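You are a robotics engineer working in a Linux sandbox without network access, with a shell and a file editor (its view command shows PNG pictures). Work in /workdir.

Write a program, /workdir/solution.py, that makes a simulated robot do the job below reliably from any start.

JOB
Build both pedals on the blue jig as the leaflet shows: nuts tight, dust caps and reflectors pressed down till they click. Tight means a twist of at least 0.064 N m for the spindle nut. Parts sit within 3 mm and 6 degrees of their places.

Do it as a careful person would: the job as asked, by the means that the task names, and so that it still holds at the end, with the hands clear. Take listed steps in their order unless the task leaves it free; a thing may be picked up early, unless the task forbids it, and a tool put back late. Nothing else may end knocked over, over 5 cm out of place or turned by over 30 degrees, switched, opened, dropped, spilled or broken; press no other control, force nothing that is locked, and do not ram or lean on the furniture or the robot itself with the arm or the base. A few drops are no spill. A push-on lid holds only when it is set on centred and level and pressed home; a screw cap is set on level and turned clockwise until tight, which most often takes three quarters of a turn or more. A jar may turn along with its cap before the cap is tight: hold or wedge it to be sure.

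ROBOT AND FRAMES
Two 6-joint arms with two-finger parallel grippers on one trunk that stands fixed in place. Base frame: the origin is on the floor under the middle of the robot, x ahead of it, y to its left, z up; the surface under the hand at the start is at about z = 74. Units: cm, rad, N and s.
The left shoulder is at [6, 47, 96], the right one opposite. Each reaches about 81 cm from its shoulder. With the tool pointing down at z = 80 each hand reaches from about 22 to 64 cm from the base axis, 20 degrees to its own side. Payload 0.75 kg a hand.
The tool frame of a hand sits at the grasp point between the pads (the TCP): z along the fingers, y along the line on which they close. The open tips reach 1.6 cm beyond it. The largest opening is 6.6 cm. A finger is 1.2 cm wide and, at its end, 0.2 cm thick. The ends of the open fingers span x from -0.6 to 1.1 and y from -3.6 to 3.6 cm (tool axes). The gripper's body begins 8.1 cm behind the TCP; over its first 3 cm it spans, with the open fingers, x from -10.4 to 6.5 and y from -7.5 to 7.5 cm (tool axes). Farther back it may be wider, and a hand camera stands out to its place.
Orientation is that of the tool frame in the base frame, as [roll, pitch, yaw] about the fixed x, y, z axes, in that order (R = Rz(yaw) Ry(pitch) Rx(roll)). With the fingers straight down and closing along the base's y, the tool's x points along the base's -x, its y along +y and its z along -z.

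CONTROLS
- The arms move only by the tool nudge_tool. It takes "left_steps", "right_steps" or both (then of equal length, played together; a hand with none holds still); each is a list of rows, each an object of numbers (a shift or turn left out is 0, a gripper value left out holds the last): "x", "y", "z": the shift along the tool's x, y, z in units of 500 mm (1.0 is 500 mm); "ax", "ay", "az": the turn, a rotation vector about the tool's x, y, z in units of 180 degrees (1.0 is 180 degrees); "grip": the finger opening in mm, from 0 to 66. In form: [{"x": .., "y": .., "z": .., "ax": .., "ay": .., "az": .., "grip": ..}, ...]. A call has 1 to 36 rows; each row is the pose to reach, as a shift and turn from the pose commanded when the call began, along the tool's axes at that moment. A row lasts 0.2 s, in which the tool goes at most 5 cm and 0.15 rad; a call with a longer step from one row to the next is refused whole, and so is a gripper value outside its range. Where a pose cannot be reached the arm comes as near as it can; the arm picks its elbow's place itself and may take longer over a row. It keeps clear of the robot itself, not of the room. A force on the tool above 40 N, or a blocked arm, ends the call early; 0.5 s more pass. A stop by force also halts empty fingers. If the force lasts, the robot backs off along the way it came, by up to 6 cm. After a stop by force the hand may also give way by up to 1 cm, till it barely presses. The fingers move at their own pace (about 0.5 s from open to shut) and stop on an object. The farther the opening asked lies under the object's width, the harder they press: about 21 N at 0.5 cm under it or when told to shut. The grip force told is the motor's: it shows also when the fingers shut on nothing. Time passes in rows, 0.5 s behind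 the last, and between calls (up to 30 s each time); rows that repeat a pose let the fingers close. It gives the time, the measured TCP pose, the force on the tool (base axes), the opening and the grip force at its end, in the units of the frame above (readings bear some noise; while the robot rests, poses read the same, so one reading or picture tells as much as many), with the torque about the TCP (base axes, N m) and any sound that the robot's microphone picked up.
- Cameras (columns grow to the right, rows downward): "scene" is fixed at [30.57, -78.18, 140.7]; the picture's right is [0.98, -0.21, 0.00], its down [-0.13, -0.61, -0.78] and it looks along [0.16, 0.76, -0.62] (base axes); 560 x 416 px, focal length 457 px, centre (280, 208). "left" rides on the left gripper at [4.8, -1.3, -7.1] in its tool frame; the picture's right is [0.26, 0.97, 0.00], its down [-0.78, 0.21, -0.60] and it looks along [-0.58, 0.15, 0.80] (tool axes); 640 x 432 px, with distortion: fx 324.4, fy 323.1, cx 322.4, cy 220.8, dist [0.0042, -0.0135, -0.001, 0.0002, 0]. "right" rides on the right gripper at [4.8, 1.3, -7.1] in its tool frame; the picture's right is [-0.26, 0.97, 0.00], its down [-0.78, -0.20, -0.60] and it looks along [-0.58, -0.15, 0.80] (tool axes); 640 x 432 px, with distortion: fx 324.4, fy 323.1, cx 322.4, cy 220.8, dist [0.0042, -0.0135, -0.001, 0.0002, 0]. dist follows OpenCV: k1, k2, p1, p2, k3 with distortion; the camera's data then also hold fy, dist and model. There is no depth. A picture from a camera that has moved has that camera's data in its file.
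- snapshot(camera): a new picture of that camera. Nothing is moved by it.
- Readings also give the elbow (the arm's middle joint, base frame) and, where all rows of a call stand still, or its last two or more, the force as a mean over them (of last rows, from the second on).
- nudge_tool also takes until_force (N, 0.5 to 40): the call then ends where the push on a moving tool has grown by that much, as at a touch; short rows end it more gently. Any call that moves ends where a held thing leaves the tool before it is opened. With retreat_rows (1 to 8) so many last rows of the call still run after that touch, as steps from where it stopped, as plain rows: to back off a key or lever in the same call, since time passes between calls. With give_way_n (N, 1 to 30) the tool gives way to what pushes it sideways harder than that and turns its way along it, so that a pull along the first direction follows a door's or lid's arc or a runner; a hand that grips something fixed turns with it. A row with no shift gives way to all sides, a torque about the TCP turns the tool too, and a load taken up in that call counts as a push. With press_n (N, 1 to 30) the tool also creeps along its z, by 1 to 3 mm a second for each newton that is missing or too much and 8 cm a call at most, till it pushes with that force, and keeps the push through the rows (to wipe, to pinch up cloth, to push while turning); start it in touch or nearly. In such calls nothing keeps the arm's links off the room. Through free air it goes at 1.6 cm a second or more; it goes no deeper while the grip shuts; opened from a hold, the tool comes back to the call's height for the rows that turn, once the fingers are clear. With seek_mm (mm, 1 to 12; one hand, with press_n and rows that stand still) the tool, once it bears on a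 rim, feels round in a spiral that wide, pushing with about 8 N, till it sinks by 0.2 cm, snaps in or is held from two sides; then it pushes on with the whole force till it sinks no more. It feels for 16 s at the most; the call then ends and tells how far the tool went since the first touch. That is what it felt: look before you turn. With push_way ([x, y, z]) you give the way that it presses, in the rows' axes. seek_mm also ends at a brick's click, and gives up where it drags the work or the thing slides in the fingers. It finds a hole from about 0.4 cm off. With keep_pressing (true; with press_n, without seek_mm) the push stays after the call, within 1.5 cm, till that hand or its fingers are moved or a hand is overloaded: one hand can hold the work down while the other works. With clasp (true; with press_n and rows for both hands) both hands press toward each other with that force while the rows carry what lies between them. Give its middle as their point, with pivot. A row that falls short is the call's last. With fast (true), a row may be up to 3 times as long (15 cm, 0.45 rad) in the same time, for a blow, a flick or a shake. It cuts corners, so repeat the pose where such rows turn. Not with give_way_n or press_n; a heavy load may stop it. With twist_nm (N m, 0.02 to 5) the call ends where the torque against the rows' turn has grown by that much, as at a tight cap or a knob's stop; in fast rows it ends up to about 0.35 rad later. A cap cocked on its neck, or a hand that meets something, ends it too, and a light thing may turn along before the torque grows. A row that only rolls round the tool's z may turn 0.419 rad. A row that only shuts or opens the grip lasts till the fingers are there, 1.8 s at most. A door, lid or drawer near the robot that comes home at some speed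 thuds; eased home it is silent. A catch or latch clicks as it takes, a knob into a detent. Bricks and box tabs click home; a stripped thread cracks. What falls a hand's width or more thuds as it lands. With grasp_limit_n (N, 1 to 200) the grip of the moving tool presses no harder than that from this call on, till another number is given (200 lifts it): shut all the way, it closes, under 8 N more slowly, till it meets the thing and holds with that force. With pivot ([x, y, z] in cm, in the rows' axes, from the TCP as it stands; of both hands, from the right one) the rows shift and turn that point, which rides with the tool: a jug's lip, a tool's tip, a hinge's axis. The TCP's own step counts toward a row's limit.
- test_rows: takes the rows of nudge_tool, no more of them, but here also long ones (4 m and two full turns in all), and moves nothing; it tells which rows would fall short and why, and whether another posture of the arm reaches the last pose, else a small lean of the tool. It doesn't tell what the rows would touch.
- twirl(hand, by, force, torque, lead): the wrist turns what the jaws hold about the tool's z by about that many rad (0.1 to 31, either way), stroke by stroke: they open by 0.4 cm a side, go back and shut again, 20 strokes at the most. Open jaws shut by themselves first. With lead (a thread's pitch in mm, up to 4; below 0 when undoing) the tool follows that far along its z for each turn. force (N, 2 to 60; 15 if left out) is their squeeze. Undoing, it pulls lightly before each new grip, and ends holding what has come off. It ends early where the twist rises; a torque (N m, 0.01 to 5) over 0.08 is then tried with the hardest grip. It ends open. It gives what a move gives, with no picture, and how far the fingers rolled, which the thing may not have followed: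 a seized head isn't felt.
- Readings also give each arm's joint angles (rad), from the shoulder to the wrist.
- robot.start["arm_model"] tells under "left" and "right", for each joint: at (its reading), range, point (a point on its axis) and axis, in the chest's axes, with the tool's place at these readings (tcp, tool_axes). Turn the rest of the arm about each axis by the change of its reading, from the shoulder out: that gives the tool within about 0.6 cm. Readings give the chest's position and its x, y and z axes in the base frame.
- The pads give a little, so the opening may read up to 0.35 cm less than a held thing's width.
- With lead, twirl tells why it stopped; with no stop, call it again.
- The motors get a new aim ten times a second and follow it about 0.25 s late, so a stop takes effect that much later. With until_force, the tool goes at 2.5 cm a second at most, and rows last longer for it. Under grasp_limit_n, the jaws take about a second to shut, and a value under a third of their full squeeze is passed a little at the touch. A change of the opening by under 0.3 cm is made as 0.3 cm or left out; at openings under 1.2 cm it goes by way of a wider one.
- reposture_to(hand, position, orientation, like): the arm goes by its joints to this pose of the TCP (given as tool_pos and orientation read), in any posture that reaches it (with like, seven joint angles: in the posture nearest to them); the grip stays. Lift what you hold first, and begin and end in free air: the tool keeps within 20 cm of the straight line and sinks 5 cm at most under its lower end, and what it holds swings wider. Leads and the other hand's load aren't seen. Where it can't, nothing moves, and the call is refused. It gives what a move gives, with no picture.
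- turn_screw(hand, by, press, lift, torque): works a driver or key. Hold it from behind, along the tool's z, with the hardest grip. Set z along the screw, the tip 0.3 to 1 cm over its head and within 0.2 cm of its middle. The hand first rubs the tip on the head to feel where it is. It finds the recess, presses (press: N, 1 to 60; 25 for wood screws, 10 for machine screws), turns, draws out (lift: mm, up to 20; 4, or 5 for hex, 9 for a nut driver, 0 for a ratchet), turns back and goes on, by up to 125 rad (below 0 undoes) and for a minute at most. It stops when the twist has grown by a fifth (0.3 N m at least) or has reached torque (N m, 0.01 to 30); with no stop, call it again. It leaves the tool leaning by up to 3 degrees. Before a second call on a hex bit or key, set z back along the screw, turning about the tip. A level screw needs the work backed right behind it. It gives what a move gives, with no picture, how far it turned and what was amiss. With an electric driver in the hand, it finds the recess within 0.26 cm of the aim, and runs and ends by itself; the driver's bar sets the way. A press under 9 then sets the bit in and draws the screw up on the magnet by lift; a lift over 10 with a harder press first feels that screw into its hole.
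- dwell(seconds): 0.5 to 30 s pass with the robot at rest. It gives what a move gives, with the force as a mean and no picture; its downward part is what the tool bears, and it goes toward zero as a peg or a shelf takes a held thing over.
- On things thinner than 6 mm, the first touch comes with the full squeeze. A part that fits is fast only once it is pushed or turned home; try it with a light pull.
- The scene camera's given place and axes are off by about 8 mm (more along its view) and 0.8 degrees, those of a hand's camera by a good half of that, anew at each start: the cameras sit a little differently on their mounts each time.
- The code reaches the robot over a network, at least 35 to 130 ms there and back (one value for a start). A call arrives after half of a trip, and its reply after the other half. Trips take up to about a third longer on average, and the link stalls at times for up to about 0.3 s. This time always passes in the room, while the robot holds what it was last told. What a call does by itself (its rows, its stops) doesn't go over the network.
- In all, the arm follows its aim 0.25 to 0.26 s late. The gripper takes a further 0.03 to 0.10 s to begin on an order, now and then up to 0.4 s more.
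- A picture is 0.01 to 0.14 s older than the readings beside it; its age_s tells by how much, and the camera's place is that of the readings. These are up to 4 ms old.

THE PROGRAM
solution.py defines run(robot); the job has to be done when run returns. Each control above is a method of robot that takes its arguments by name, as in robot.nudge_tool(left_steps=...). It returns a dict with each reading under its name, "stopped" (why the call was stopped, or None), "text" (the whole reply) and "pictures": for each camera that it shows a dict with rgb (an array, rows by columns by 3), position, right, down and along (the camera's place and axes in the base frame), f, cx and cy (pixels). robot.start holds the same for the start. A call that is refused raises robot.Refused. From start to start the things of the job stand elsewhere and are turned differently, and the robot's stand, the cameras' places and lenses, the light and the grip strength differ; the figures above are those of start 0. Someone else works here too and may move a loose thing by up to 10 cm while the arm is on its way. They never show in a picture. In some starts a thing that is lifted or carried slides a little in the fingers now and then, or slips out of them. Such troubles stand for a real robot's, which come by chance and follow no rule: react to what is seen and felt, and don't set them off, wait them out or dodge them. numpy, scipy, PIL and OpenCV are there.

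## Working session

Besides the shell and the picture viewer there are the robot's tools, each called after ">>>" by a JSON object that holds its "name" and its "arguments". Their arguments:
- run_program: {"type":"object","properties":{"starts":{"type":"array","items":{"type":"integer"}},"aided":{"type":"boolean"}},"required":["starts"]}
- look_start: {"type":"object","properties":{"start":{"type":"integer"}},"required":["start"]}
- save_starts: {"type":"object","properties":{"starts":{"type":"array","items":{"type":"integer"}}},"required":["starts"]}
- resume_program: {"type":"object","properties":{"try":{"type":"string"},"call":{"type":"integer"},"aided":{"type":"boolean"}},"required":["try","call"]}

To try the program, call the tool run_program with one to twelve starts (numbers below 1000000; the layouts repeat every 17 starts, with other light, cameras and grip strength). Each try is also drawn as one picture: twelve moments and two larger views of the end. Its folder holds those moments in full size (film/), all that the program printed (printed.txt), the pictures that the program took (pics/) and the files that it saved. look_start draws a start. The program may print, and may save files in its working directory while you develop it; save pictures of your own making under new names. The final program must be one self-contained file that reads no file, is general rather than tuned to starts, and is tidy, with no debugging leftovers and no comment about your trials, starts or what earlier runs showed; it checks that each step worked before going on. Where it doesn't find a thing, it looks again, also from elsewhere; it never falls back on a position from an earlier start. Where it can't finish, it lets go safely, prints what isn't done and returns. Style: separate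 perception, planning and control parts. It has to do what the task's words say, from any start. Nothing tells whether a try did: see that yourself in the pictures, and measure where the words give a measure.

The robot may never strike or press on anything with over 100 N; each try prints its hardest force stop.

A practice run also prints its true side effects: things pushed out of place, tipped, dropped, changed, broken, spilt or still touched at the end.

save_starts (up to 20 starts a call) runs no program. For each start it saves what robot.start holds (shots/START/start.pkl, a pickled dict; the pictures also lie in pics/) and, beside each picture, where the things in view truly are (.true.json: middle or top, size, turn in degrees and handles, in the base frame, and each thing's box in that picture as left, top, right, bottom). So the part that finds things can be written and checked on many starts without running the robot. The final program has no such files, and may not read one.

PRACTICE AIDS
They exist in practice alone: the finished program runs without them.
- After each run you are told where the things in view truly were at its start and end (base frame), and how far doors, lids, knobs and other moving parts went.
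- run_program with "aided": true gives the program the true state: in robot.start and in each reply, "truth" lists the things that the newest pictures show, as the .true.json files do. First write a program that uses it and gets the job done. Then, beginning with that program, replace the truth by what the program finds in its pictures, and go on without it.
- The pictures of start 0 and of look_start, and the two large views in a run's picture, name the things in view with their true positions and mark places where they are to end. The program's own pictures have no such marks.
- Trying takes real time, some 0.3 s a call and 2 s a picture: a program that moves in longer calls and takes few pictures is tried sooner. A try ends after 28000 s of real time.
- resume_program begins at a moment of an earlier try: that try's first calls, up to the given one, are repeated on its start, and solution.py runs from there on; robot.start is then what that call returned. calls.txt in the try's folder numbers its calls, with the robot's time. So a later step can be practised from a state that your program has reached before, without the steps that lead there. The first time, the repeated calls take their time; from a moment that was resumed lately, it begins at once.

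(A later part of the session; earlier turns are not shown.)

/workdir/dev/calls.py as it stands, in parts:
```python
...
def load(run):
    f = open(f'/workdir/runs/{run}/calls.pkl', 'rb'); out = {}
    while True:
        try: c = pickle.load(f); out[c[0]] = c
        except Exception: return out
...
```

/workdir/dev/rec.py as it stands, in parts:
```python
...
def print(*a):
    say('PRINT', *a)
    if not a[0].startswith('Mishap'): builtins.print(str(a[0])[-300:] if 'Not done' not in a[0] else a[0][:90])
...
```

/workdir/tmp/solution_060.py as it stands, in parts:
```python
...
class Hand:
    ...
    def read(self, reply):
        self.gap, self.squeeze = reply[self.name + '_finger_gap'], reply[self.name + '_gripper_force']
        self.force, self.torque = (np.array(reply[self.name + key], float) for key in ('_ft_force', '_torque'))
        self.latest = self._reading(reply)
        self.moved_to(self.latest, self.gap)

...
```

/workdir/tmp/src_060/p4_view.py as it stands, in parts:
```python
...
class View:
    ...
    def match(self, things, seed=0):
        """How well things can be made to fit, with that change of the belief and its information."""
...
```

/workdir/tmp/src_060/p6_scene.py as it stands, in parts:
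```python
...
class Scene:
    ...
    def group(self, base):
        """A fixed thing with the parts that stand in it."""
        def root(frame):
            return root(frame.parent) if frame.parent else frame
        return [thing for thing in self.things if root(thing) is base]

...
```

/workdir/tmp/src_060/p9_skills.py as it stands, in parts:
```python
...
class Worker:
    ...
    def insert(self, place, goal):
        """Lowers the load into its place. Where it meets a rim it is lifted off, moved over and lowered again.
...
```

View /workdir/runs/060_start204/film.png

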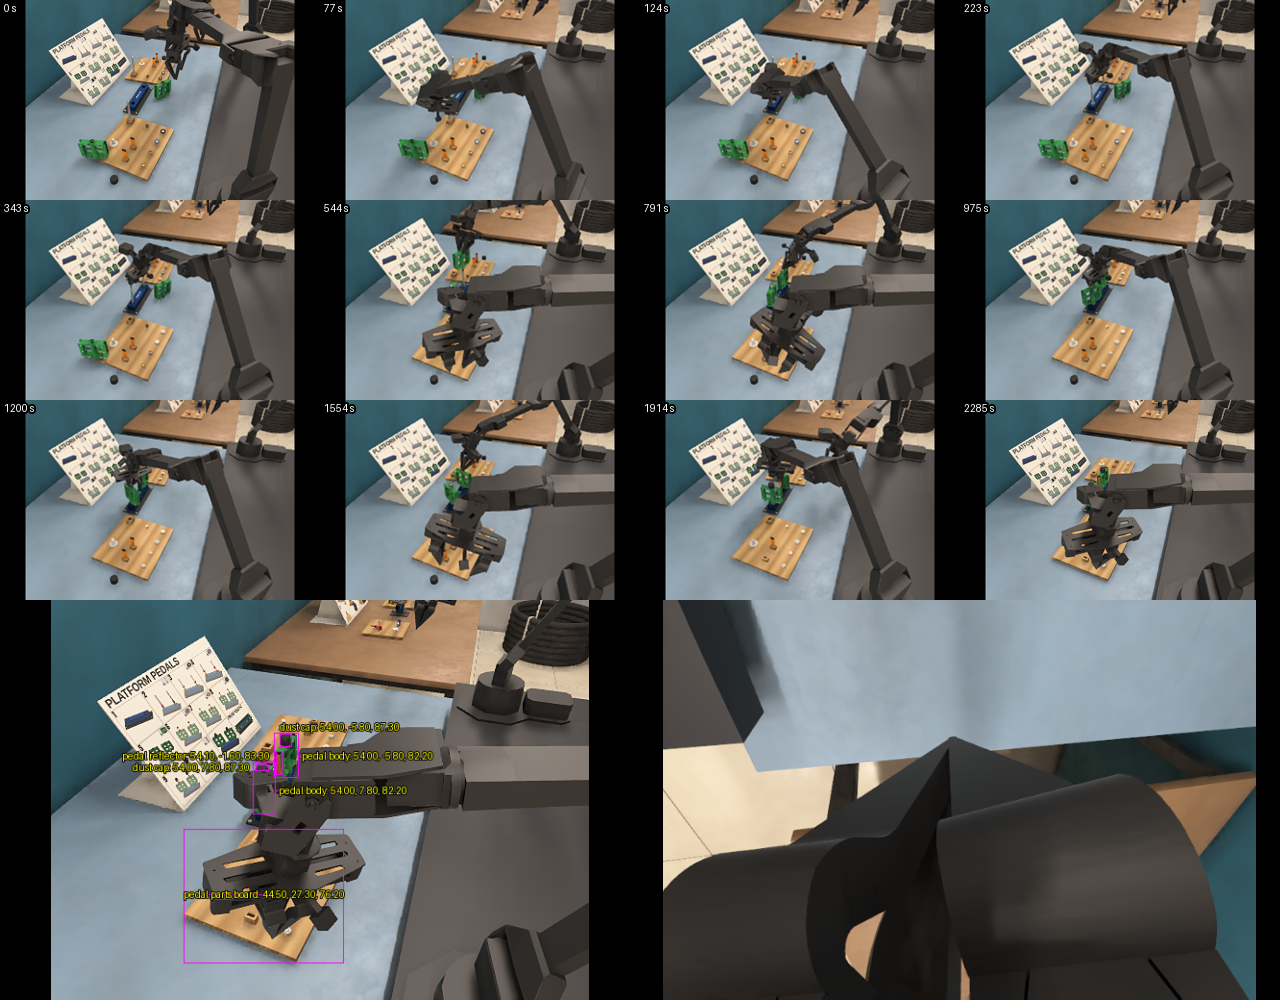

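View /workdir/runs/060_start209/film.png

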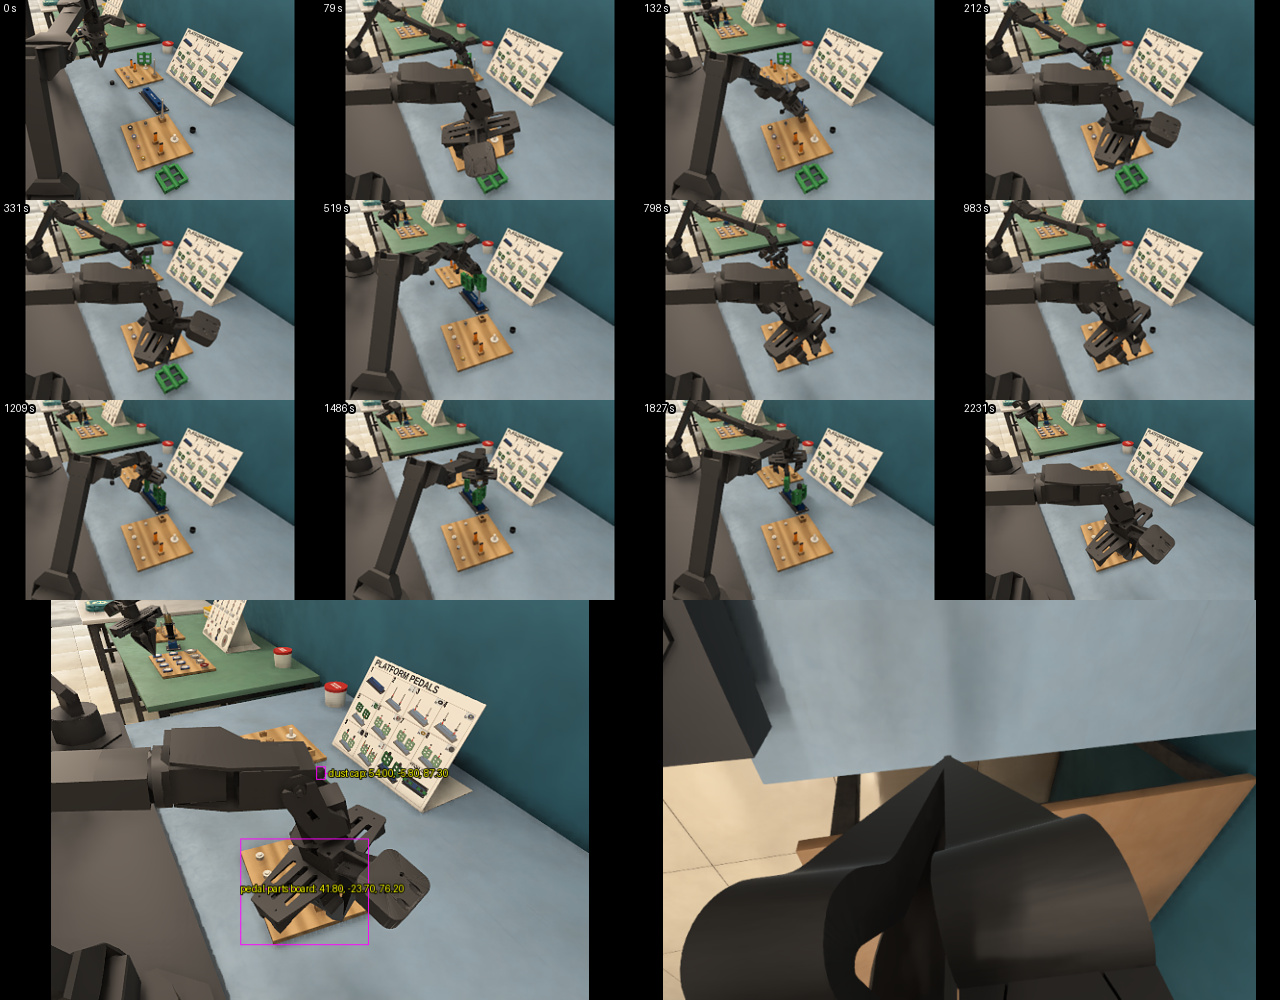

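```bash
cd /workdir; ls runs/060_start204/pics | tail -6; python - <<'EOF'
import glob, cv2, numpy as np, os, re
tiles=[]
for s in range(202,214):
    fs=sorted(glob.glob(f'runs/060_start{s}/pics/*.png')+glob.glob(f'runs/060_start{s}/pics/*.jpg'), key=lambda f:int(re.match(r'\d+',os.path.basename(f)).group()))
    im=cv2.imread(fs[-1]); im=cv2.resize(im,(480,324),interpolation=cv2.INTER_AREA)
    cv2.putText(im,f'{s} {os.path.basename(fs[-1])}',(5,18),0,0.6,(0,255,255),2); tiles.append(im)
cv2.imwrite('tmp/a.png',np.vstack([np.hstack(tiles[k:k+3]) for k in range(0,12,3)]))
EOF
```

```text
971_right.json
971_right.png
973_right.json
973_right.png
994_right.json
994_right.png
```

View /workdir/tmp/a.png

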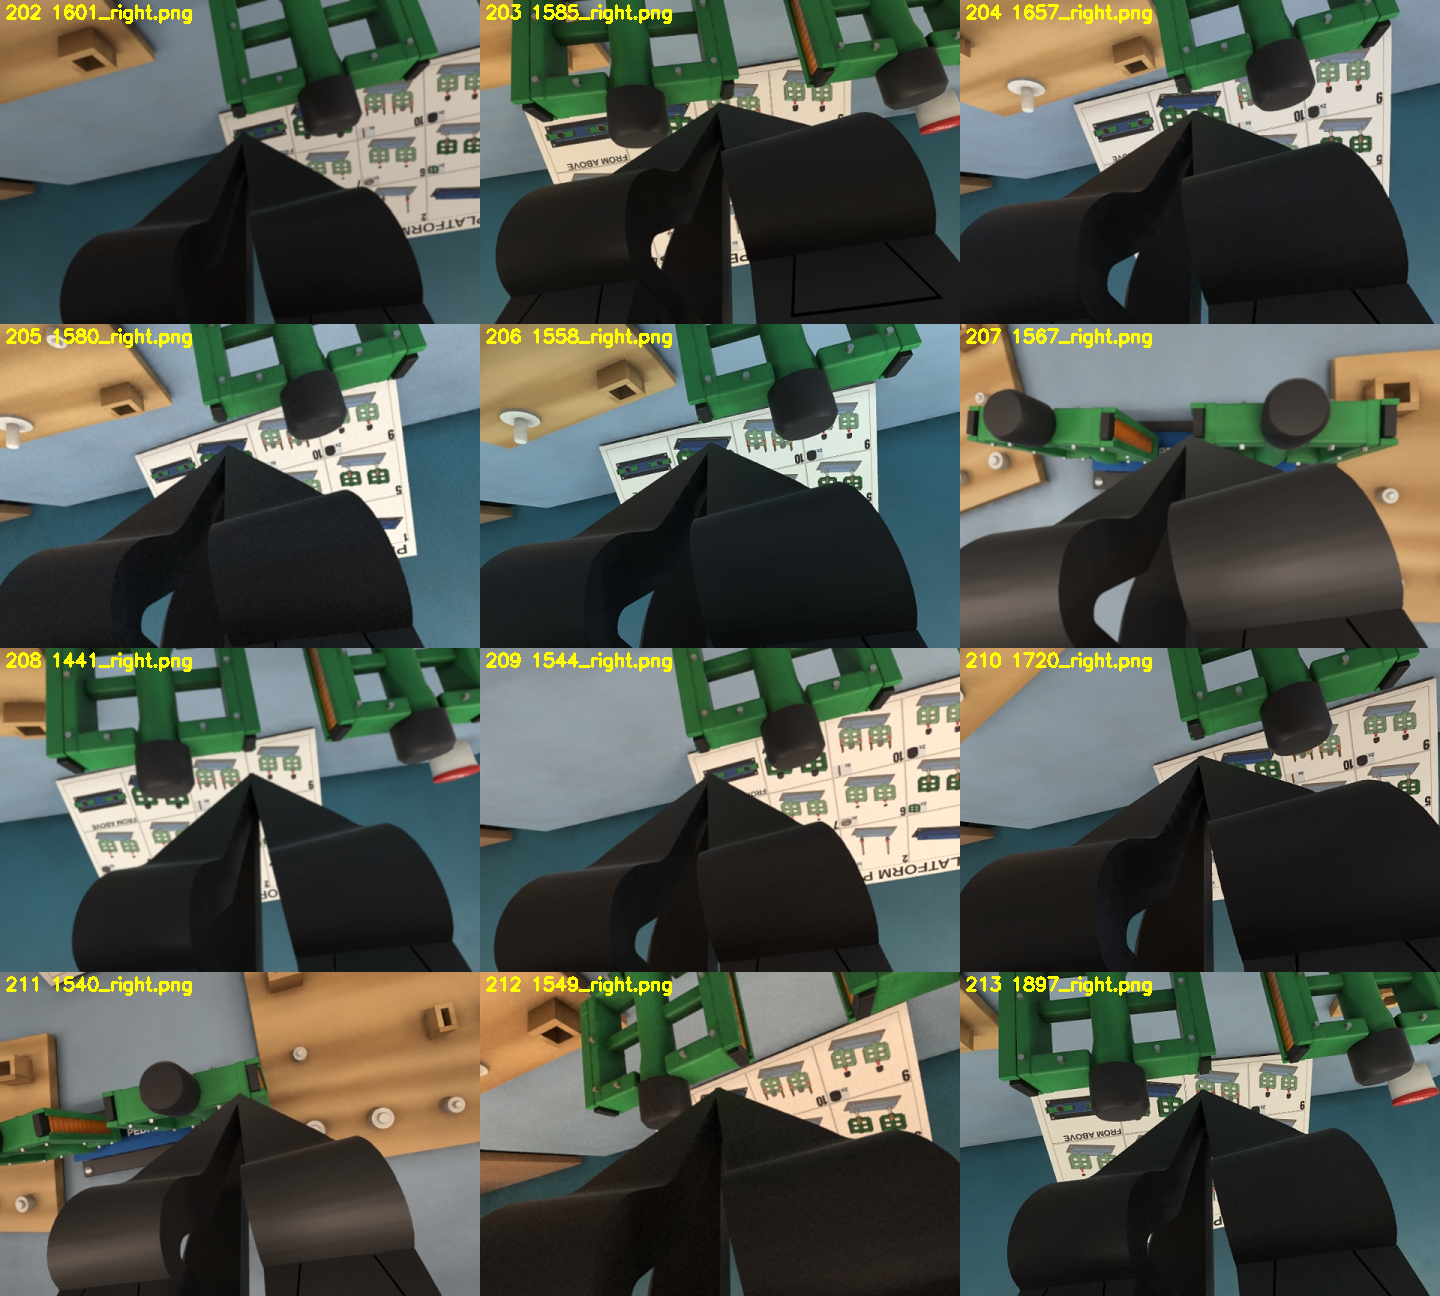

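```bash
cd /workdir; cat runs/060_start204/pics/971_right.json | head -c 600; echo; cat > dev/tops.py <<'EOF'
import glob, cv2, numpy as np, os, re, json, sys
def tops(run, s, ys):
    out={0:[],1:[]}
    for f in sorted(glob.glob(f'/workdir/runs/{run}_start{s}/pics/*.json'), key=lambda f:int(re.match(r'\d+',os.path.basename(f)).group())):
        j=json.load(open(f)); j=j.get('camera',j) if isinstance(j.get('camera'),dict) else j
        p,a=np.array(j['position']),np.array(j['along'])
        for k,y in enumerate(ys):
            c=np.array([54,y,82.2]); d=(c-p)@a; off=np.linalg.norm(c-p-d*a)
            if 17.5<d<30 and off<2.6 and a[2]<-0.85:
                t=np.array([54,y,86.8])-p; u=np.array([t@np.array(j['right']),t@np.array(j['down'])])/(t@a)*324+[322,221]
                out[k].append((int(re.match(r'\d+',os.path.basename(f)).group()),f[:-5]+'.png',u))
    return out
def crop(item,tag,r=62,size=186):
    n,f,u=item; im=cv2.copyMakeBorder(cv2.imread(f),200,200,200,200,0); x,y=(u+200).astype(int)
    im=cv2.resize(im[y-r:y+r,x-r:x+r],(size,size),interpolation=cv2.INTER_CUBIC); cv2.putText(im,f'{tag} {n}',(3,14),0,0.45,(0,255,255),1); return im
YS={207:(2.8,-10.8),212:(-2.2,-15.8)}
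if __name__=='__main__':
    for s in range(202,214): print(s,{k:[i[0] for i in v] for k,v in tops('060',s,YS.get(s,(7.8,-5.8))).items()})
EOF
python dev/tops.py
```

```text
{"position": [48.18, -13.87, 97.12], "right": [-0.7129, 0.669, 0.2105], "down": [0.405, 0.1477, 0.9023], "along": [0.5726, 0.7284, -0.3762], "f": 324.4, "cx": 322.4, "cy": 220.8, "fy": 323.1, "dist": [0.0042, -0.0135, -0.001, 0.0002, 0], "model": "radial", "age_s": 0.094}
202 {0: [347, 350, 352, 681, 722, 940, 1246, 1564], 1: [1033, 1225, 1288, 1574]}
203 {0: [604, 809, 1547], 1: [898, 1157, 1251, 1253, 1277, 1575]}
204 {0: [720, 926, 1606], 1: [1011, 1228, 1625]}
205 {0: [691, 874, 1540], 1: [949, 1001, 1224, 1304, 1558]}
206 {0: [685, 854, 1164, 1508], 1: [936, 1143, 1221, 1526]}
207 {0: [629, 684, 899, 1526], 1: [988, 1206, 1536]}
208 {0: [642, 816, 1089, 1413], 1: [896, 1067, 1136, 1433]}
209 {0: [648, 828, 1123, 1502], 1: [901, 1100, 1200, 1521]}
210 {0: [1226], 1: [1021, 1209, 1292, 1687]}
211 {0: [708, 913, 1489], 1: [980, 1146, 1515]}
212 {0: [702, 900, 1524], 1: [1002, 1174, 1245, 1247, 1534]}
213 {0: [732, 901, 1880], 1: [627, 983, 1034, 1036, 1080, 1082, 1127, 1129, 1171, 1173, 1222, 1224, 1271, 1443, 1527, 1529, 1890]}
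```

```bash
cd /workdir; python - <<'EOF'
import sys; sys.path.insert(0,'dev')
from tops import *
want={202:(940,1225),203:(809,1157),204:(926,1228),205:(874,1224),206:(854,1143),207:(899,1206),208:(816,1067),209:(828,1100),210:(None,1209),211:(913,1146),212:(900,1174),213:(901,1443)}
tiles=[]
for s,ns in want.items():
    t=tops('060',s,YS.get(s,(7.8,-5.8)))
    for k,n in enumerate(ns):
        it=[i for i in t[k] if i[0]==n]
        tiles.append(crop(it[0],f'{s}{"LR"[k]}',55,220) if it else np.zeros((220,220,3),np.uint8))
cv2.imwrite('tmp/a.png',np.vstack([np.hstack(tiles[k:k+6]) for k in range(0,24,6)]))
t=tops('060',213,(7.8,-5.8))[1]
tl=[crop(i,'213R',50,220) for i in t if i[0] in (983,1034,1080,1127,1171,1222,1271,1443)]
fin=[cv2.resize(cv2.imread(f)[:300],(440,206)) for s,ns in ((204,(1606,1625)),(209,(1502,1521))) for n in ns for f in glob.glob(f'runs/060_start{s}/pics/{n}_*.png')]
cv2.imwrite('tmp/b.png',np.vstack([np.hstack(tl[:4]),np.hstack(tl[4:]),np.hstack(fin[:2]),np.hstack(fin[2:])]))
EOF
```

```text
(no output)
```

View /workdir/tmp/a.png

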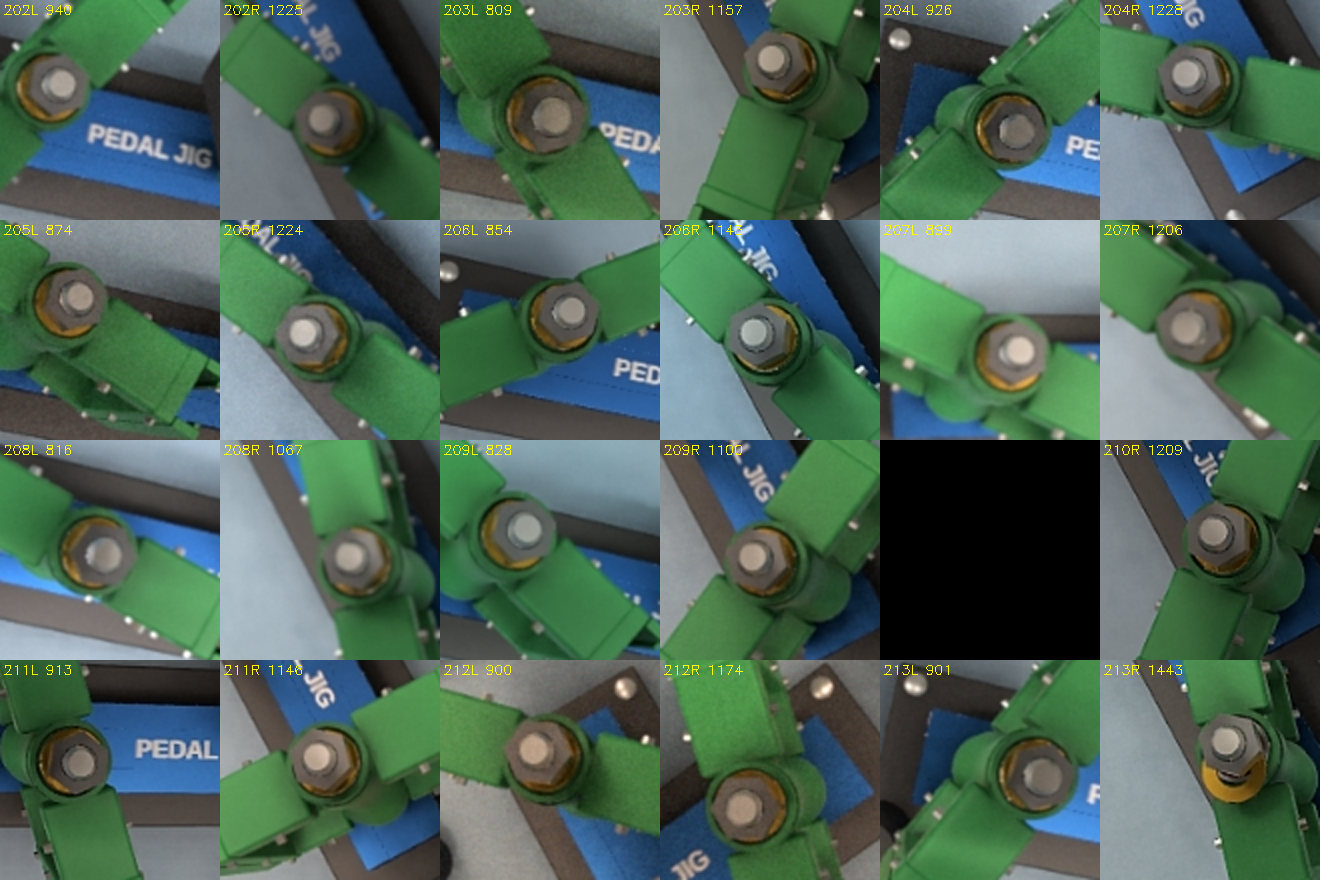

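View /workdir/tmp/b.png

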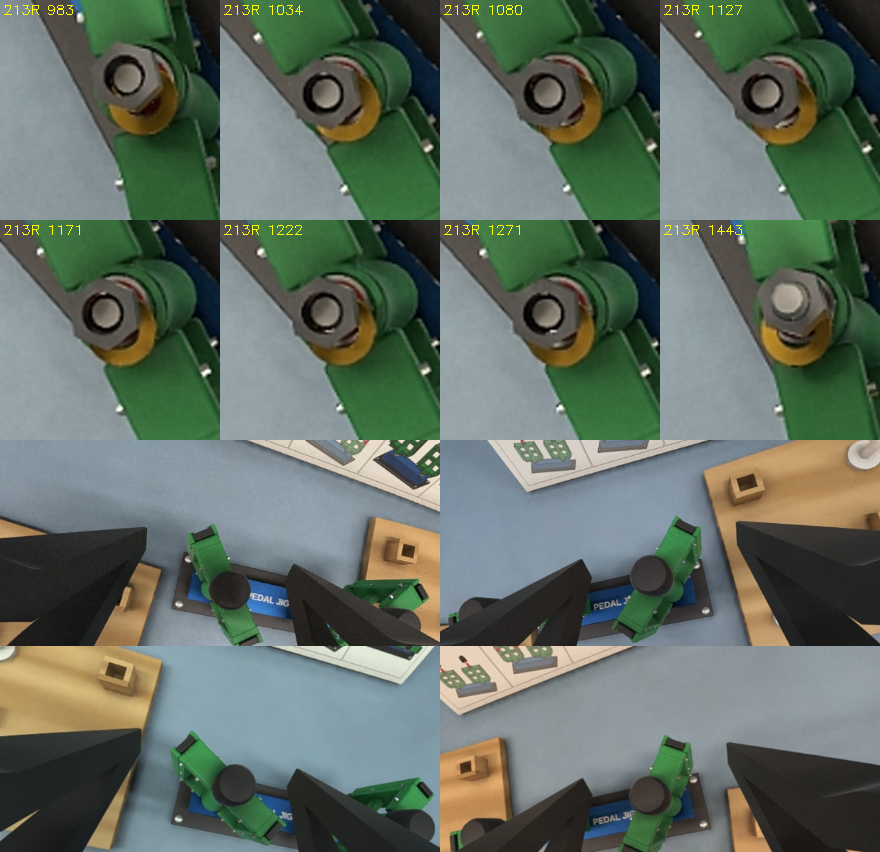

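```bash
cd /workdir; cat > dev/seq.py <<'EOF'
import sys; sys.path.insert(0,'/workdir/dev')
from tops import *
def seq(run,s,y,lo,hi,maxd=30):
    out=[]
    for f in sorted(glob.glob(f'/workdir/runs/{run}_start{s}/pics/*.json'), key=lambda f:int(re.match(r'\d+',os.path.basename(f)).group())):
        n=int(re.match(r'\d+',os.path.basename(f)).group())
        if lo<=n<=hi and 'scene' not in f:
            j=json.load(open(f)); p,a=np.array(j['position']),np.array(j['along']); t=np.array([54,y,86.8])-p
            u=np.array([t@np.array(j['right']),t@np.array(j['down'])])/(t@a)*324+[322,221]
            if 0<t@a<maxd and 0<u[0]<640 and 0<u[1]<432: out.append(((n,f[:-5]+'.png',u),t@a))
    return out
def sheet(items,cols=6,size=220,path='/workdir/tmp/a.png',half=2.6):
    tl=[crop(i,'',int(half*324/d),size) for i,d in items]; tl+=[0*tl[0]]*(-len(tl)%cols)
    cv2.imwrite(path,np.vstack([np.hstack(tl[k:k+cols]) for k in range(0,len(tl),cols)]))
EOF
python - <<'EOF'
import sys; sys.path.insert(0,'/workdir/dev')
from seq import *
a=seq('060',213,-5.8,902,984); b=seq('060',210,7.8,880,960,32)
print([i[0] for i,d in a],[(i[0],round(d)) for i,d in b])
pre=[x for x in seq('060',213,-5.8,600,680,14)][-3:]
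sheet(pre+a[-15:]+b[-6:])
EOF
sed -n '875,920p' runs/060_start213/calls.txt | tr '\n' ';' | cut -c1-1500
```

```text
[924, 926, 928, 930, 932, 936, 938, 942, 945, 947, 969, 983] [(881, 9), (917, 9), (941, 16)]
875 1292.6 s snapshot;876 1294.7 s nudge_tool;877 1296.2 s nudge_tool;878 1297.2 s nudge_tool;879 1297.3 s snapshot;880 1299.8 s nudge_tool;881 1300.0 s snapshot;882 1303.0 s nudge_tool;883 1304.0 s nudge_tool;884 1305.5 s nudge_tool;885 1305.6 s snapshot;886 1313.1 s nudge_tool;887 1313.2 s snapshot;888 1315.7 s nudge_tool;889 1315.8 s snapshot;890 1318.4 s nudge_tool;891 1320.2 s nudge_tool;892 1322.0 s nudge_tool;893 1323.1 s nudge_tool;894 1325.4 s nudge_tool;895 1326.3 s nudge_tool;896 1328.3 s nudge_tool;897 1330.1 s nudge_tool;898 1331.2 s nudge_tool;899 1333.4 s nudge_tool;900 1334.3 s nudge_tool;901 1335.1 s nudge_tool;902 1337.1 s nudge_tool;903 1338.9 s nudge_tool;904 1340.0 s nudge_tool;905 1342.2 s nudge_tool;906 1343.1 s nudge_tool;907 1343.9 s nudge_tool;908 1345.7 s nudge_tool;909 1347.5 s nudge_tool;910 1348.6 s nudge_tool;911 1348.7 s snapshot;912 1351.7 s nudge_tool;913 1352.5 s nudge_tool;914 1353.4 s nudge_tool;915 1355.3 s nudge_tool;916 1357.2 s nudge_tool;917 1358.2 s nudge_tool;918 1360.5 s nudge_tool;919 1361.3 s nudge_tool;920 1363.1 s nudge_tool;
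```

View /workdir/tmp/a.png

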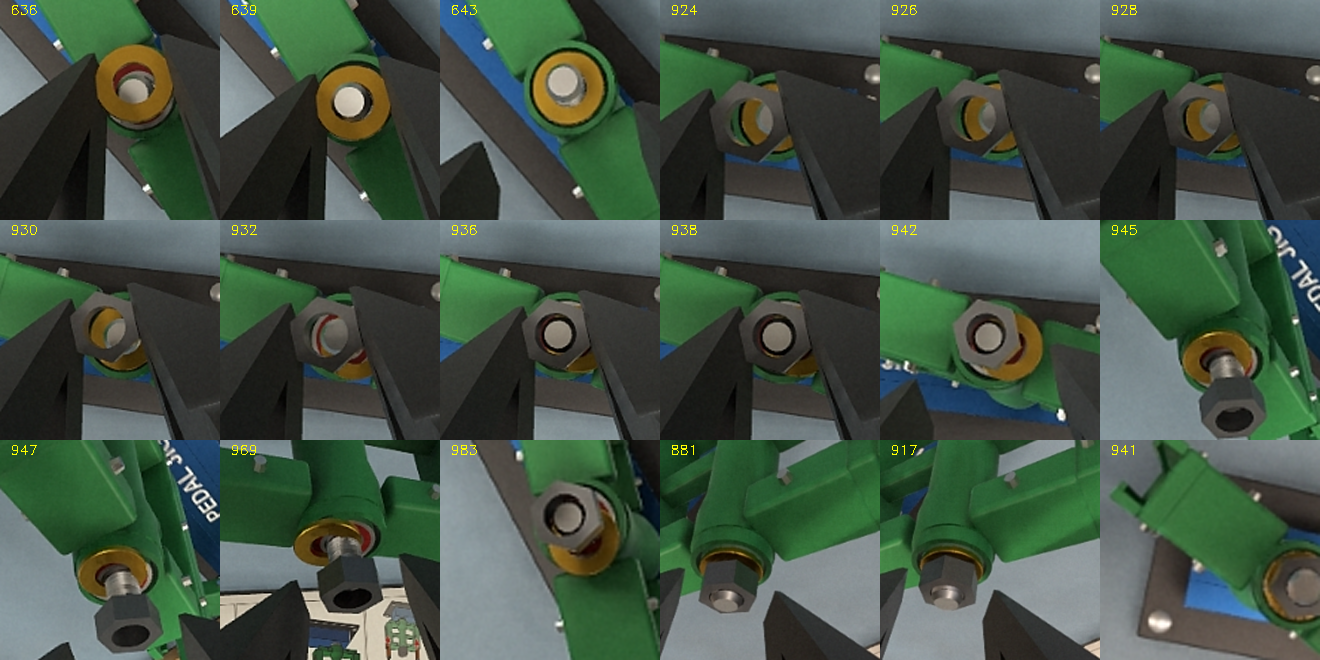

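```bash
cd /workdir; cat dev/desc.py; python - <<'EOF'
import glob,re
num=lambda s:[float(x) for x in re.findall(r'-?\d+\.?\d*',s)]
rows=[]
for f in sorted(glob.glob('runs/05[0-6]_start*/log.txt')):
    L=open(f).read().split('\n'); cur=None
    for l in L:
        if '== BUILD' in l: cur=[] if "'s nut" in l else None
        elif cur is not None:
            if ' feel ' in l:
                v=num(l.split('feel')[1]); cur.append(v)
            elif re.match(r'#\d+ washer \[',l):
                w=num(l.split('washer')[1]); rows.append((f[5:17],cur,w)); cur=None
import math
cl=[math.hypot(*c[1][:2]) for n,c,w in rows if len(c)==3]
print(len(rows),'clean',len(cl))
for n,c,w in sorted(rows,key=lambda r:-math.hypot(*r[2])):
    if len(c)>3 or math.hypot(*w)>0.15:
        print(n[:3],n[-3:],'W %4.1f %4.1f |'%(10*w[0],10*w[1]),' '.join('(%.1f %.1f h%.2f%s)'%(v[0],v[1],v[2]-12,' F%.0f,%.0f,%.0f'%tuple(v[4:7]) if k==1 else ' UP' if v[3]>.3 else '') for k,v in enumerate(c[:5]) if k),len(c))
EOF
```

```text
def run(robot):
    global REC
    REC = Recorder(robot); job = Job(REC); rng = np.random.default_rng(int(robot.start['left_tool_pos'][0] * 100)); out = []
    point = np.array([0.1, 0, 1.5])
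    for hand, w in job.workers.items():
        w.partner.park(); w.parked = False
        for trial in range(5):
            while True:
                spot = np.array([54, hand.side * rng.uniform(-4, 14), 92.0]); axes = tool_axes(-hand.side * rng.uniform(0, 35) * DEG, -33 * DEG)
                if hand.reaches(pose(spot - axes @ point, axes)): break
            target = lambda h, lead=0: pose(spot + h * EZ + lead - axes @ point, axes)
            off = lambda: apply(hand.tool.pose, point) - spot
            for method in METHODS:
                far = raised(shifted(target(6), [-4, 6 * hand.side, 0]), 0)
                w.travel(far, 1.2) if trial == 0 and method is METHODS[0] else w.arm.move(far, 4)
                w.arm.move(target(1.6)); w.arm.move(target(0.9), 0.6)
                n = REC.count; trace = method(w, target, off, point)
                out.append((hand.name, method.__name__, REC.count - n, np.array(trace)))
    pickle.dump(out, open('desc.pkl', 'wb'))
def m0(w, target, off, point):
    w.arm.move(target(0.4), 0.6, free=False, rest=0); t = [off()]
    w.arm.move(target(-0.1, -0.7 * off() * [1, 1, 0]), 0.3, free=False, rest=0)
    return t + [off()]
def m1(w, target, off, point):
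    t = [off()]
    for _ in range(16):
        e = t[-1]
        if e[2] < -0.1: break
        aligned = np.hypot(*e[:2]) < 0.07 + 0.6 * max(e[2] - 0.2, 0)
        w.arm.edge(point, -0.7 * e[:2], aligned * 0.15); t.append(off())
    return t
def m2(w, target, off, point):
    t = [off()]
    for _ in range(16):
        e = t[-1]
        if e[2] < -0.1: break
        w.arm.edge(point, -0.6 * e[:2], 0.13); t.append(off())
    return t
METHODS = [m0, m1, m2]
94 clean 61
050 159 W  2.6  3.4 | (-1.9 -1.9 h0.69 F-0,-0,6) (-1.4 1.1 h0.93) (-0.3 -0.4 h0.55) (-0.3 0.2 h0.79) 15
056 193 W  3.8  0.2 | (-1.7 -0.5 h0.61 F-2,1,6) (-0.1 -0.8 h1.38) (-0.4 -0.6 h0.42) (-0.4 -0.6 h0.43 UP) 5
050 160 W  1.4 -3.4 | (-0.8 2.1 h0.62 F-0,0,4) (0.2 0.4 h1.32) (-0.5 -0.7 h0.49) (-0.7 -1.9 h0.70 UP) 5
050 157 W -3.4  0.6 | (2.1 -0.1 h0.55 F2,-0,6) (1.1 -0.4 h1.09) (0.2 -0.3 h0.40) (0.0 -0.2 h0.47 UP) 5
050 165 W -3.0  0.2 | (1.9 0.1 h0.45 F3,-2,5) (-0.2 0.2 h1.29) (0.1 -0.5 h0.30) (0.4 -0.4 h0.35 UP) 5
050 162 W  0.2  2.6 | (-1.3 -2.4 h0.55 F-0,0,4) (-1.5 0.6 h0.83) (-0.8 -0.7 h0.43) (-0.5 -0.9 h0.36 UP) 5
055 189 W  1.8  1.4 | (-1.5 -3.9 h0.82 F1,-1,5) (-2.5 -1.2 h1.16) (-0.3 0.1 h0.43) (-0.1 0.3 h0.40 UP) 5
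056 192 W  1.4 -1.8 | (-1.0 2.2 h0.56 F-1,-1,4) (-0.4 0.1 h0.80) (-0.3 0.7 h0.39) (-0.3 0.8 h0.37 UP) 5
056 200 W  1.4 -1.8 | (-0.9 1.9 h0.62 F0,2,4) (-0.6 -0.2 h0.92) (-0.2 0.5 h0.48) (-0.3 0.5 h0.45 UP) 5
050 155 W -1.4  1.0 | (1.7 0.1 h0.53 F1,-1,6) (-1.0 -2.5 h0.87) (0.0 -2.2 h0.38) (0.1 -1.5 h0.48 UP) 5
056 191 W -1.0 -1.4 | (-0.0 0.3 h0.35 F0,1,6) (-0.3 0.7 h0.31 UP) 3
050 160 W -0.6  0.6 | (-0.4 2.8 h0.58 F-2,2,5) (1.1 0.5 h1.00) (0.1 -1.4 h0.39) (0.1 -0.9 h0.52 UP) 5
051 171 W -0.6  0.6 | (-2.2 -1.2 h0.41 F-4,4,4) (-1.8 0.2 h0.86) (0.3 -0.7 h0.29) (0.3 -0.5 h0.29 UP) 5
054 189 W -0.6  0.6 | (-2.1 -6.5 h1.05 F1,-2,9) (-2.4 -0.2 h1.02) (-0.2 -0.2 h0.48) (-0.1 -0.2 h0.50 UP) 5
056 192 W -0.6  0.6 | (1.9 0.8 h0.53 F2,-0,6) (1.7 1.4 h1.34) (1.9 0.7 h0.53) (1.9 -0.3 h1.42) 7
050 158 W -0.2  0.6 | (0.2 -0.5 h0.63 F2,-1,7) (0.3 -0.5 h0.63) (0.2 -0.4 h0.63) (0.3 -0.5 h0.63) 7
050 161 W  0.2 -0.6 | (-1.3 -2.1 h0.57 F1,-2,4) (0.7 -0.8 h0.80) (0.5 0.1 h0.44) (0.6 0.3 h0.45) 5
050 163 W -0.2  0.6 | (-0.3 -2.6 h0.69 F-0,0,5) (-1.0 0.0 h1.07) (0.3 -1.9 h0.55) (0.3 -1.5 h0.57 UP) 5
050 163 W  0.6  0.2 | (2.3 0.3 h0.62 F4,2,10) (-0.1 -0.5 h0.95) (-0.0 0.4 h0.49) (0.0 0.3 h0.53 UP) 5
050 164 W  0.2  0.6 | (1.2 1.4 h0.51 F0,-0,6) (-2.2 -0.2 h1.02) (-1.3 -0.7 h0.34) (-1.1 -0.3 h0.43 UP) 5
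051 174 W -0.2  0.6 | (-0.7 2.0 h0.72 F-4,4,4) (1.1 -1.4 h0.85) (3.8 -4.3 h0.73) (1.5 -1.4 h1.02) 15
051 177 W  0.6 -0.2 | (0.3 2.4 h0.62 F0,1,5) (-0.7 -1.5 h0.96) (0.8 -0.1 h0.44) (0.7 -0.2 h0.44 UP) 5
054 178 W -0.6 -0.2 | (-2.1 0.3 h0.65 F-3,-3,7) (3.6 0.7 h0.96) (2.9 -0.6 h0.70) (4.5 2.8 h1.17) 15
054 188 W  0.6 -0.2 | (1.4 2.9 h0.58 F-4,-4,6) (0.3 1.9 h0.78) (-0.2 0.6 h0.40) (0.1 0.3 h0.36 UP) 5
056 191 W -0.2  0.6 | (2.5 -0.5 h0.69 F3,-1,8) (-0.2 2.0 h0.73) (-0.8 -1.2 h0.42) (-0.6 -0.9 h0.55) 5
050 154 W  0.2  0.2 | (-0.0 2.6 h0.61 F-2,-3,6) (-0.5 2.8 h0.65) (-0.3 0.6 h0.45) (-0.2 0.6 h0.51 UP) 5
050 155 W  0.2 -0.2 | (2.0 -0.4 h0.63 F2,2,6) (0.9 2.8 h1.39) (-1.4 3.0 h0.63) (-2.5 0.4 h0.97) 7
050 159 W  0.2 -0.2 | (-0.1 2.5 h0.64 F1,2,5) (0.0 0.4 h0.98) (0.7 0.6 h0.49) (0.5 0.5 h0.48 UP) 5
050 161 W  0.2 -0.2 | (-2.2 1.9 h0.67 F-0,2,9) (1.9 1.6 h0.99) (2.9 -0.3 h0.63) (-0.6 0.9 h0.56 UP) 5
051 168 W  0.2  0.2 | (-1.1 2.2 h0.56 F-2,-2,4) (-1.0 1.9 h1.14) (0.7 2.8 h0.56) (-0.5 1.4 h1.36) 7
054 178 W  0.2 -0.2 | (-0.4 -2.4 h0.67 F-3,3,5) (0.0 -1.4 h1.17) (0.8 -1.0 h0.52) (0.6 -0.6 h0.62 UP) 5
054 187 W  0.2  0.2 | (-0.8 2.0 h0.48 F0,2,5) (0.2 2.0 h1.19) (0.6 1.6 h0.38) (0.9 1.5 h0.44 UP) 5
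056 194 W -0.2  0.2 | (2.8 1.4 h0.90 F4,-2,10) (0.6 2.1 h1.09) (-0.2 -1.6 h0.39) (-0.1 -1.1 h0.51 UP) 5
056 194 W  0.2  0.2 | (-1.3 1.9 h0.64 F1,-0,4) (0.9 0.8 h1.06) (-0.1 0.6 h0.46) (-1.8 -0.0 h0.72 UP) 5
```

```bash
cd /workdir; for r in 060 056; do for d in runs/${r}_start*; do echo $d $(stat -c %y $d/solution.py $d/printed.txt $d/film.png 2>/dev/null | cut -c12-19) $(ls -l --time-style=+%T -tr $d/pics | sed -n '2p;$p' | awk '{print $6}') $(grep -h "^#.*END" $d/log.txt 2>/dev/null); done; done; for d in runs/05[5789]_*; do echo $d $(stat -c %y $d/solution.py $d/film.png | cut -c12-19) $(wc -l < $d/calls.txt); done
```

```text
runs/060_start202 05:59:54 07:17:17 00:00:00 00:00:00 00:00:00
runs/060_start203 06:00:39 07:13:37 00:00:00 00:00:00 00:00:00
runs/060_start204 05:59:21 07:16:50 00:00:00 00:00:00 00:00:00
runs/060_start205 06:00:03 07:15:53 00:00:00 00:00:00 00:00:00
runs/060_start206 05:59:21 07:11:31 00:00:00 00:00:00 00:00:00
runs/060_start207 06:00:39 07:13:27 00:00:00 00:00:00 00:00:00
runs/060_start208 06:00:31 07:10:39 00:00:00 00:00:00 00:00:00
runs/060_start209 06:00:40 07:15:57 00:00:00 00:00:00 00:00:00
runs/060_start210 06:00:03 07:24:17 00:00:00 00:00:00 00:00:00
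runs/060_start211 05:59:21 07:15:48 00:00:00 00:00:00 00:00:00
runs/060_start212 06:00:02 07:10:45 00:00:00 00:00:00 00:00:00
runs/060_start213 05:59:16 07:55:38 00:00:00 00:00:00 00:00:00
runs/056_start190 03:17:15 04:38:10 00:00:00 00:00:00 00:00:00 #1418 END t=2150 cpu=408
runs/056_start191 03:16:49 04:42:21 00:00:00 00:00:00 00:00:00 #1519 END t=2210 cpu=436
runs/056_start192 03:16:32 04:46:19 00:00:00 00:00:00 00:00:00 #1711 END t=2400 cpu=449
runs/056_start193 03:16:54 05:13:32 00:00:00 00:00:00 00:00:00 #1767 END t=2742 cpu=574
runs/056_start194 03:16:32 04:37:27 00:00:00 00:00:00 00:00:00 #1353 END t=2050 cpu=455
runs/056_start195 03:17:10 04:55:53 00:00:00 00:00:00 00:00:00 #1408 END t=3348 cpu=1108
runs/056_start196 03:17:14 04:47:26 00:00:00 00:00:00 00:00:00 #1529 END t=2304 cpu=526
runs/056_start197 03:17:15 04:37:20 00:00:00 00:00:00 00:00:00 #1502 END t=2194 cpu=434
runs/056_start198 03:16:54 04:38:18 00:00:00 00:00:00 00:00:00 #1406 END t=2164 cpu=440
runs/056_start199 03:16:33 04:45:19 00:00:00 00:00:00 00:00:00 #1604 END t=2445 cpu=531
runs/056_start200 03:16:33 04:38:18 00:00:00 00:00:00 00:00:00 #1431 END t=2189 cpu=446
runs/056_start201 03:16:54 04:37:40 00:00:00 00:00:00 00:00:00 #1452 END t=2200 cpu=434
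runs/055_start189 02:24:26 00:00:00 1020
runs/057_start0 05:22:46 00:00:00 273
runs/057_start1 05:22:43 00:00:00 301
runs/058_start193 05:28:21 00:00:00 556
runs/059_start193 05:51:11 00:00:00 577
```

```bash
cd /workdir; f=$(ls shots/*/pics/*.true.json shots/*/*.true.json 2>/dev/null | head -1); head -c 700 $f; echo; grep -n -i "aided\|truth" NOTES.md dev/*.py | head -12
```

```text
{"time_s": 0.0, "things": [{"name": "pedal spindle", "centre": [50.8, 17.9, 81.7], "size": [2.1, 2.1, 12.6], "yaw": -96.0, "tilt": 0, "foot_top_z": [75.4, 88.0], "box": [186, 193, 229, 275]}, {"name": "dust seal", "centre": [35.7, 19.4, 76.4], "size": [2.2, 2.1, 0.3], "yaw": -96.0, "tilt": 0, "foot_top_z": [76.3, 76.6], "box": [239, 37, 266, 67]}, {"name": "inner bearing", "centre": [36.3, 25.1, 76.5], "size": [2.1, 2.0, 0.5], "yaw": -96.0, "tilt": 0, "foot_top_z": [76.3, 76.8], "box": [305, 64, 329, 90]}, {"name": "pedal body", "centre": [55.4, 38.2, 79.8], "size": [9.5, 2.5, 8.8], "yaw": -166.0, "tilt": 0, "foot_top_z": [75.4, 84.2], "box": [367, 229, 407, 327]}, {"name": "outer bearing", 
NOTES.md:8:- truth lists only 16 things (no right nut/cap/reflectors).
dev/base0.py:60:        extra = {k: v for k, v in r.items() if not k.startswith(('left_', 'right_', 'chest', 'left joints', 'right joints')) and k not in ('text', 'truth', 'pictures', 'clock', 'stopped')}
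dev/e0.py:2:def tray_pose(truth, s):
dev/e0.py:5:    for t in truth:
dev/e0.py:12:        s.robot = robot; b = s.belief = Belief(); truth = robot.start['truth']
dev/e0.py:15:        s.tray = Thing(b, 'tray', tray_shape(1), None, tray_pose(truth, 1), spread([.5, .5, .01], [.01, .01, 2]))
dev/e0.py:28:    def truth(s, name):
dev/e0.py:30:        for t in pic.get('truth', []):
dev/e0.py:31:            if name in t['name'] and t['centre'][1] > -3: print('   truth', t['name'], t['centre'], t['yaw'], t['tilt'], t['foot_top_z'])
dev/e1.py:13:    a.move(shifted(h.tool.pose, [0, 0, 3.5]), step=.6); w.look([part, w.tray]); w.truth('pedal spindle'); print(part.pose[:3, 2:].T)
dev/e1.py:17:    w.settle(lambda: tgt(JIG_TOP + .3), foot()); w.look([part, w.jig]); w.settle(lambda: tgt(JIG_TOP + .3), foot()); w.truth('pedal spindle'); print(part.pose[:3, 2:].T)
dev/e1.py:23:    w.look([w.jig]); w.truth('pedal spindle')
```

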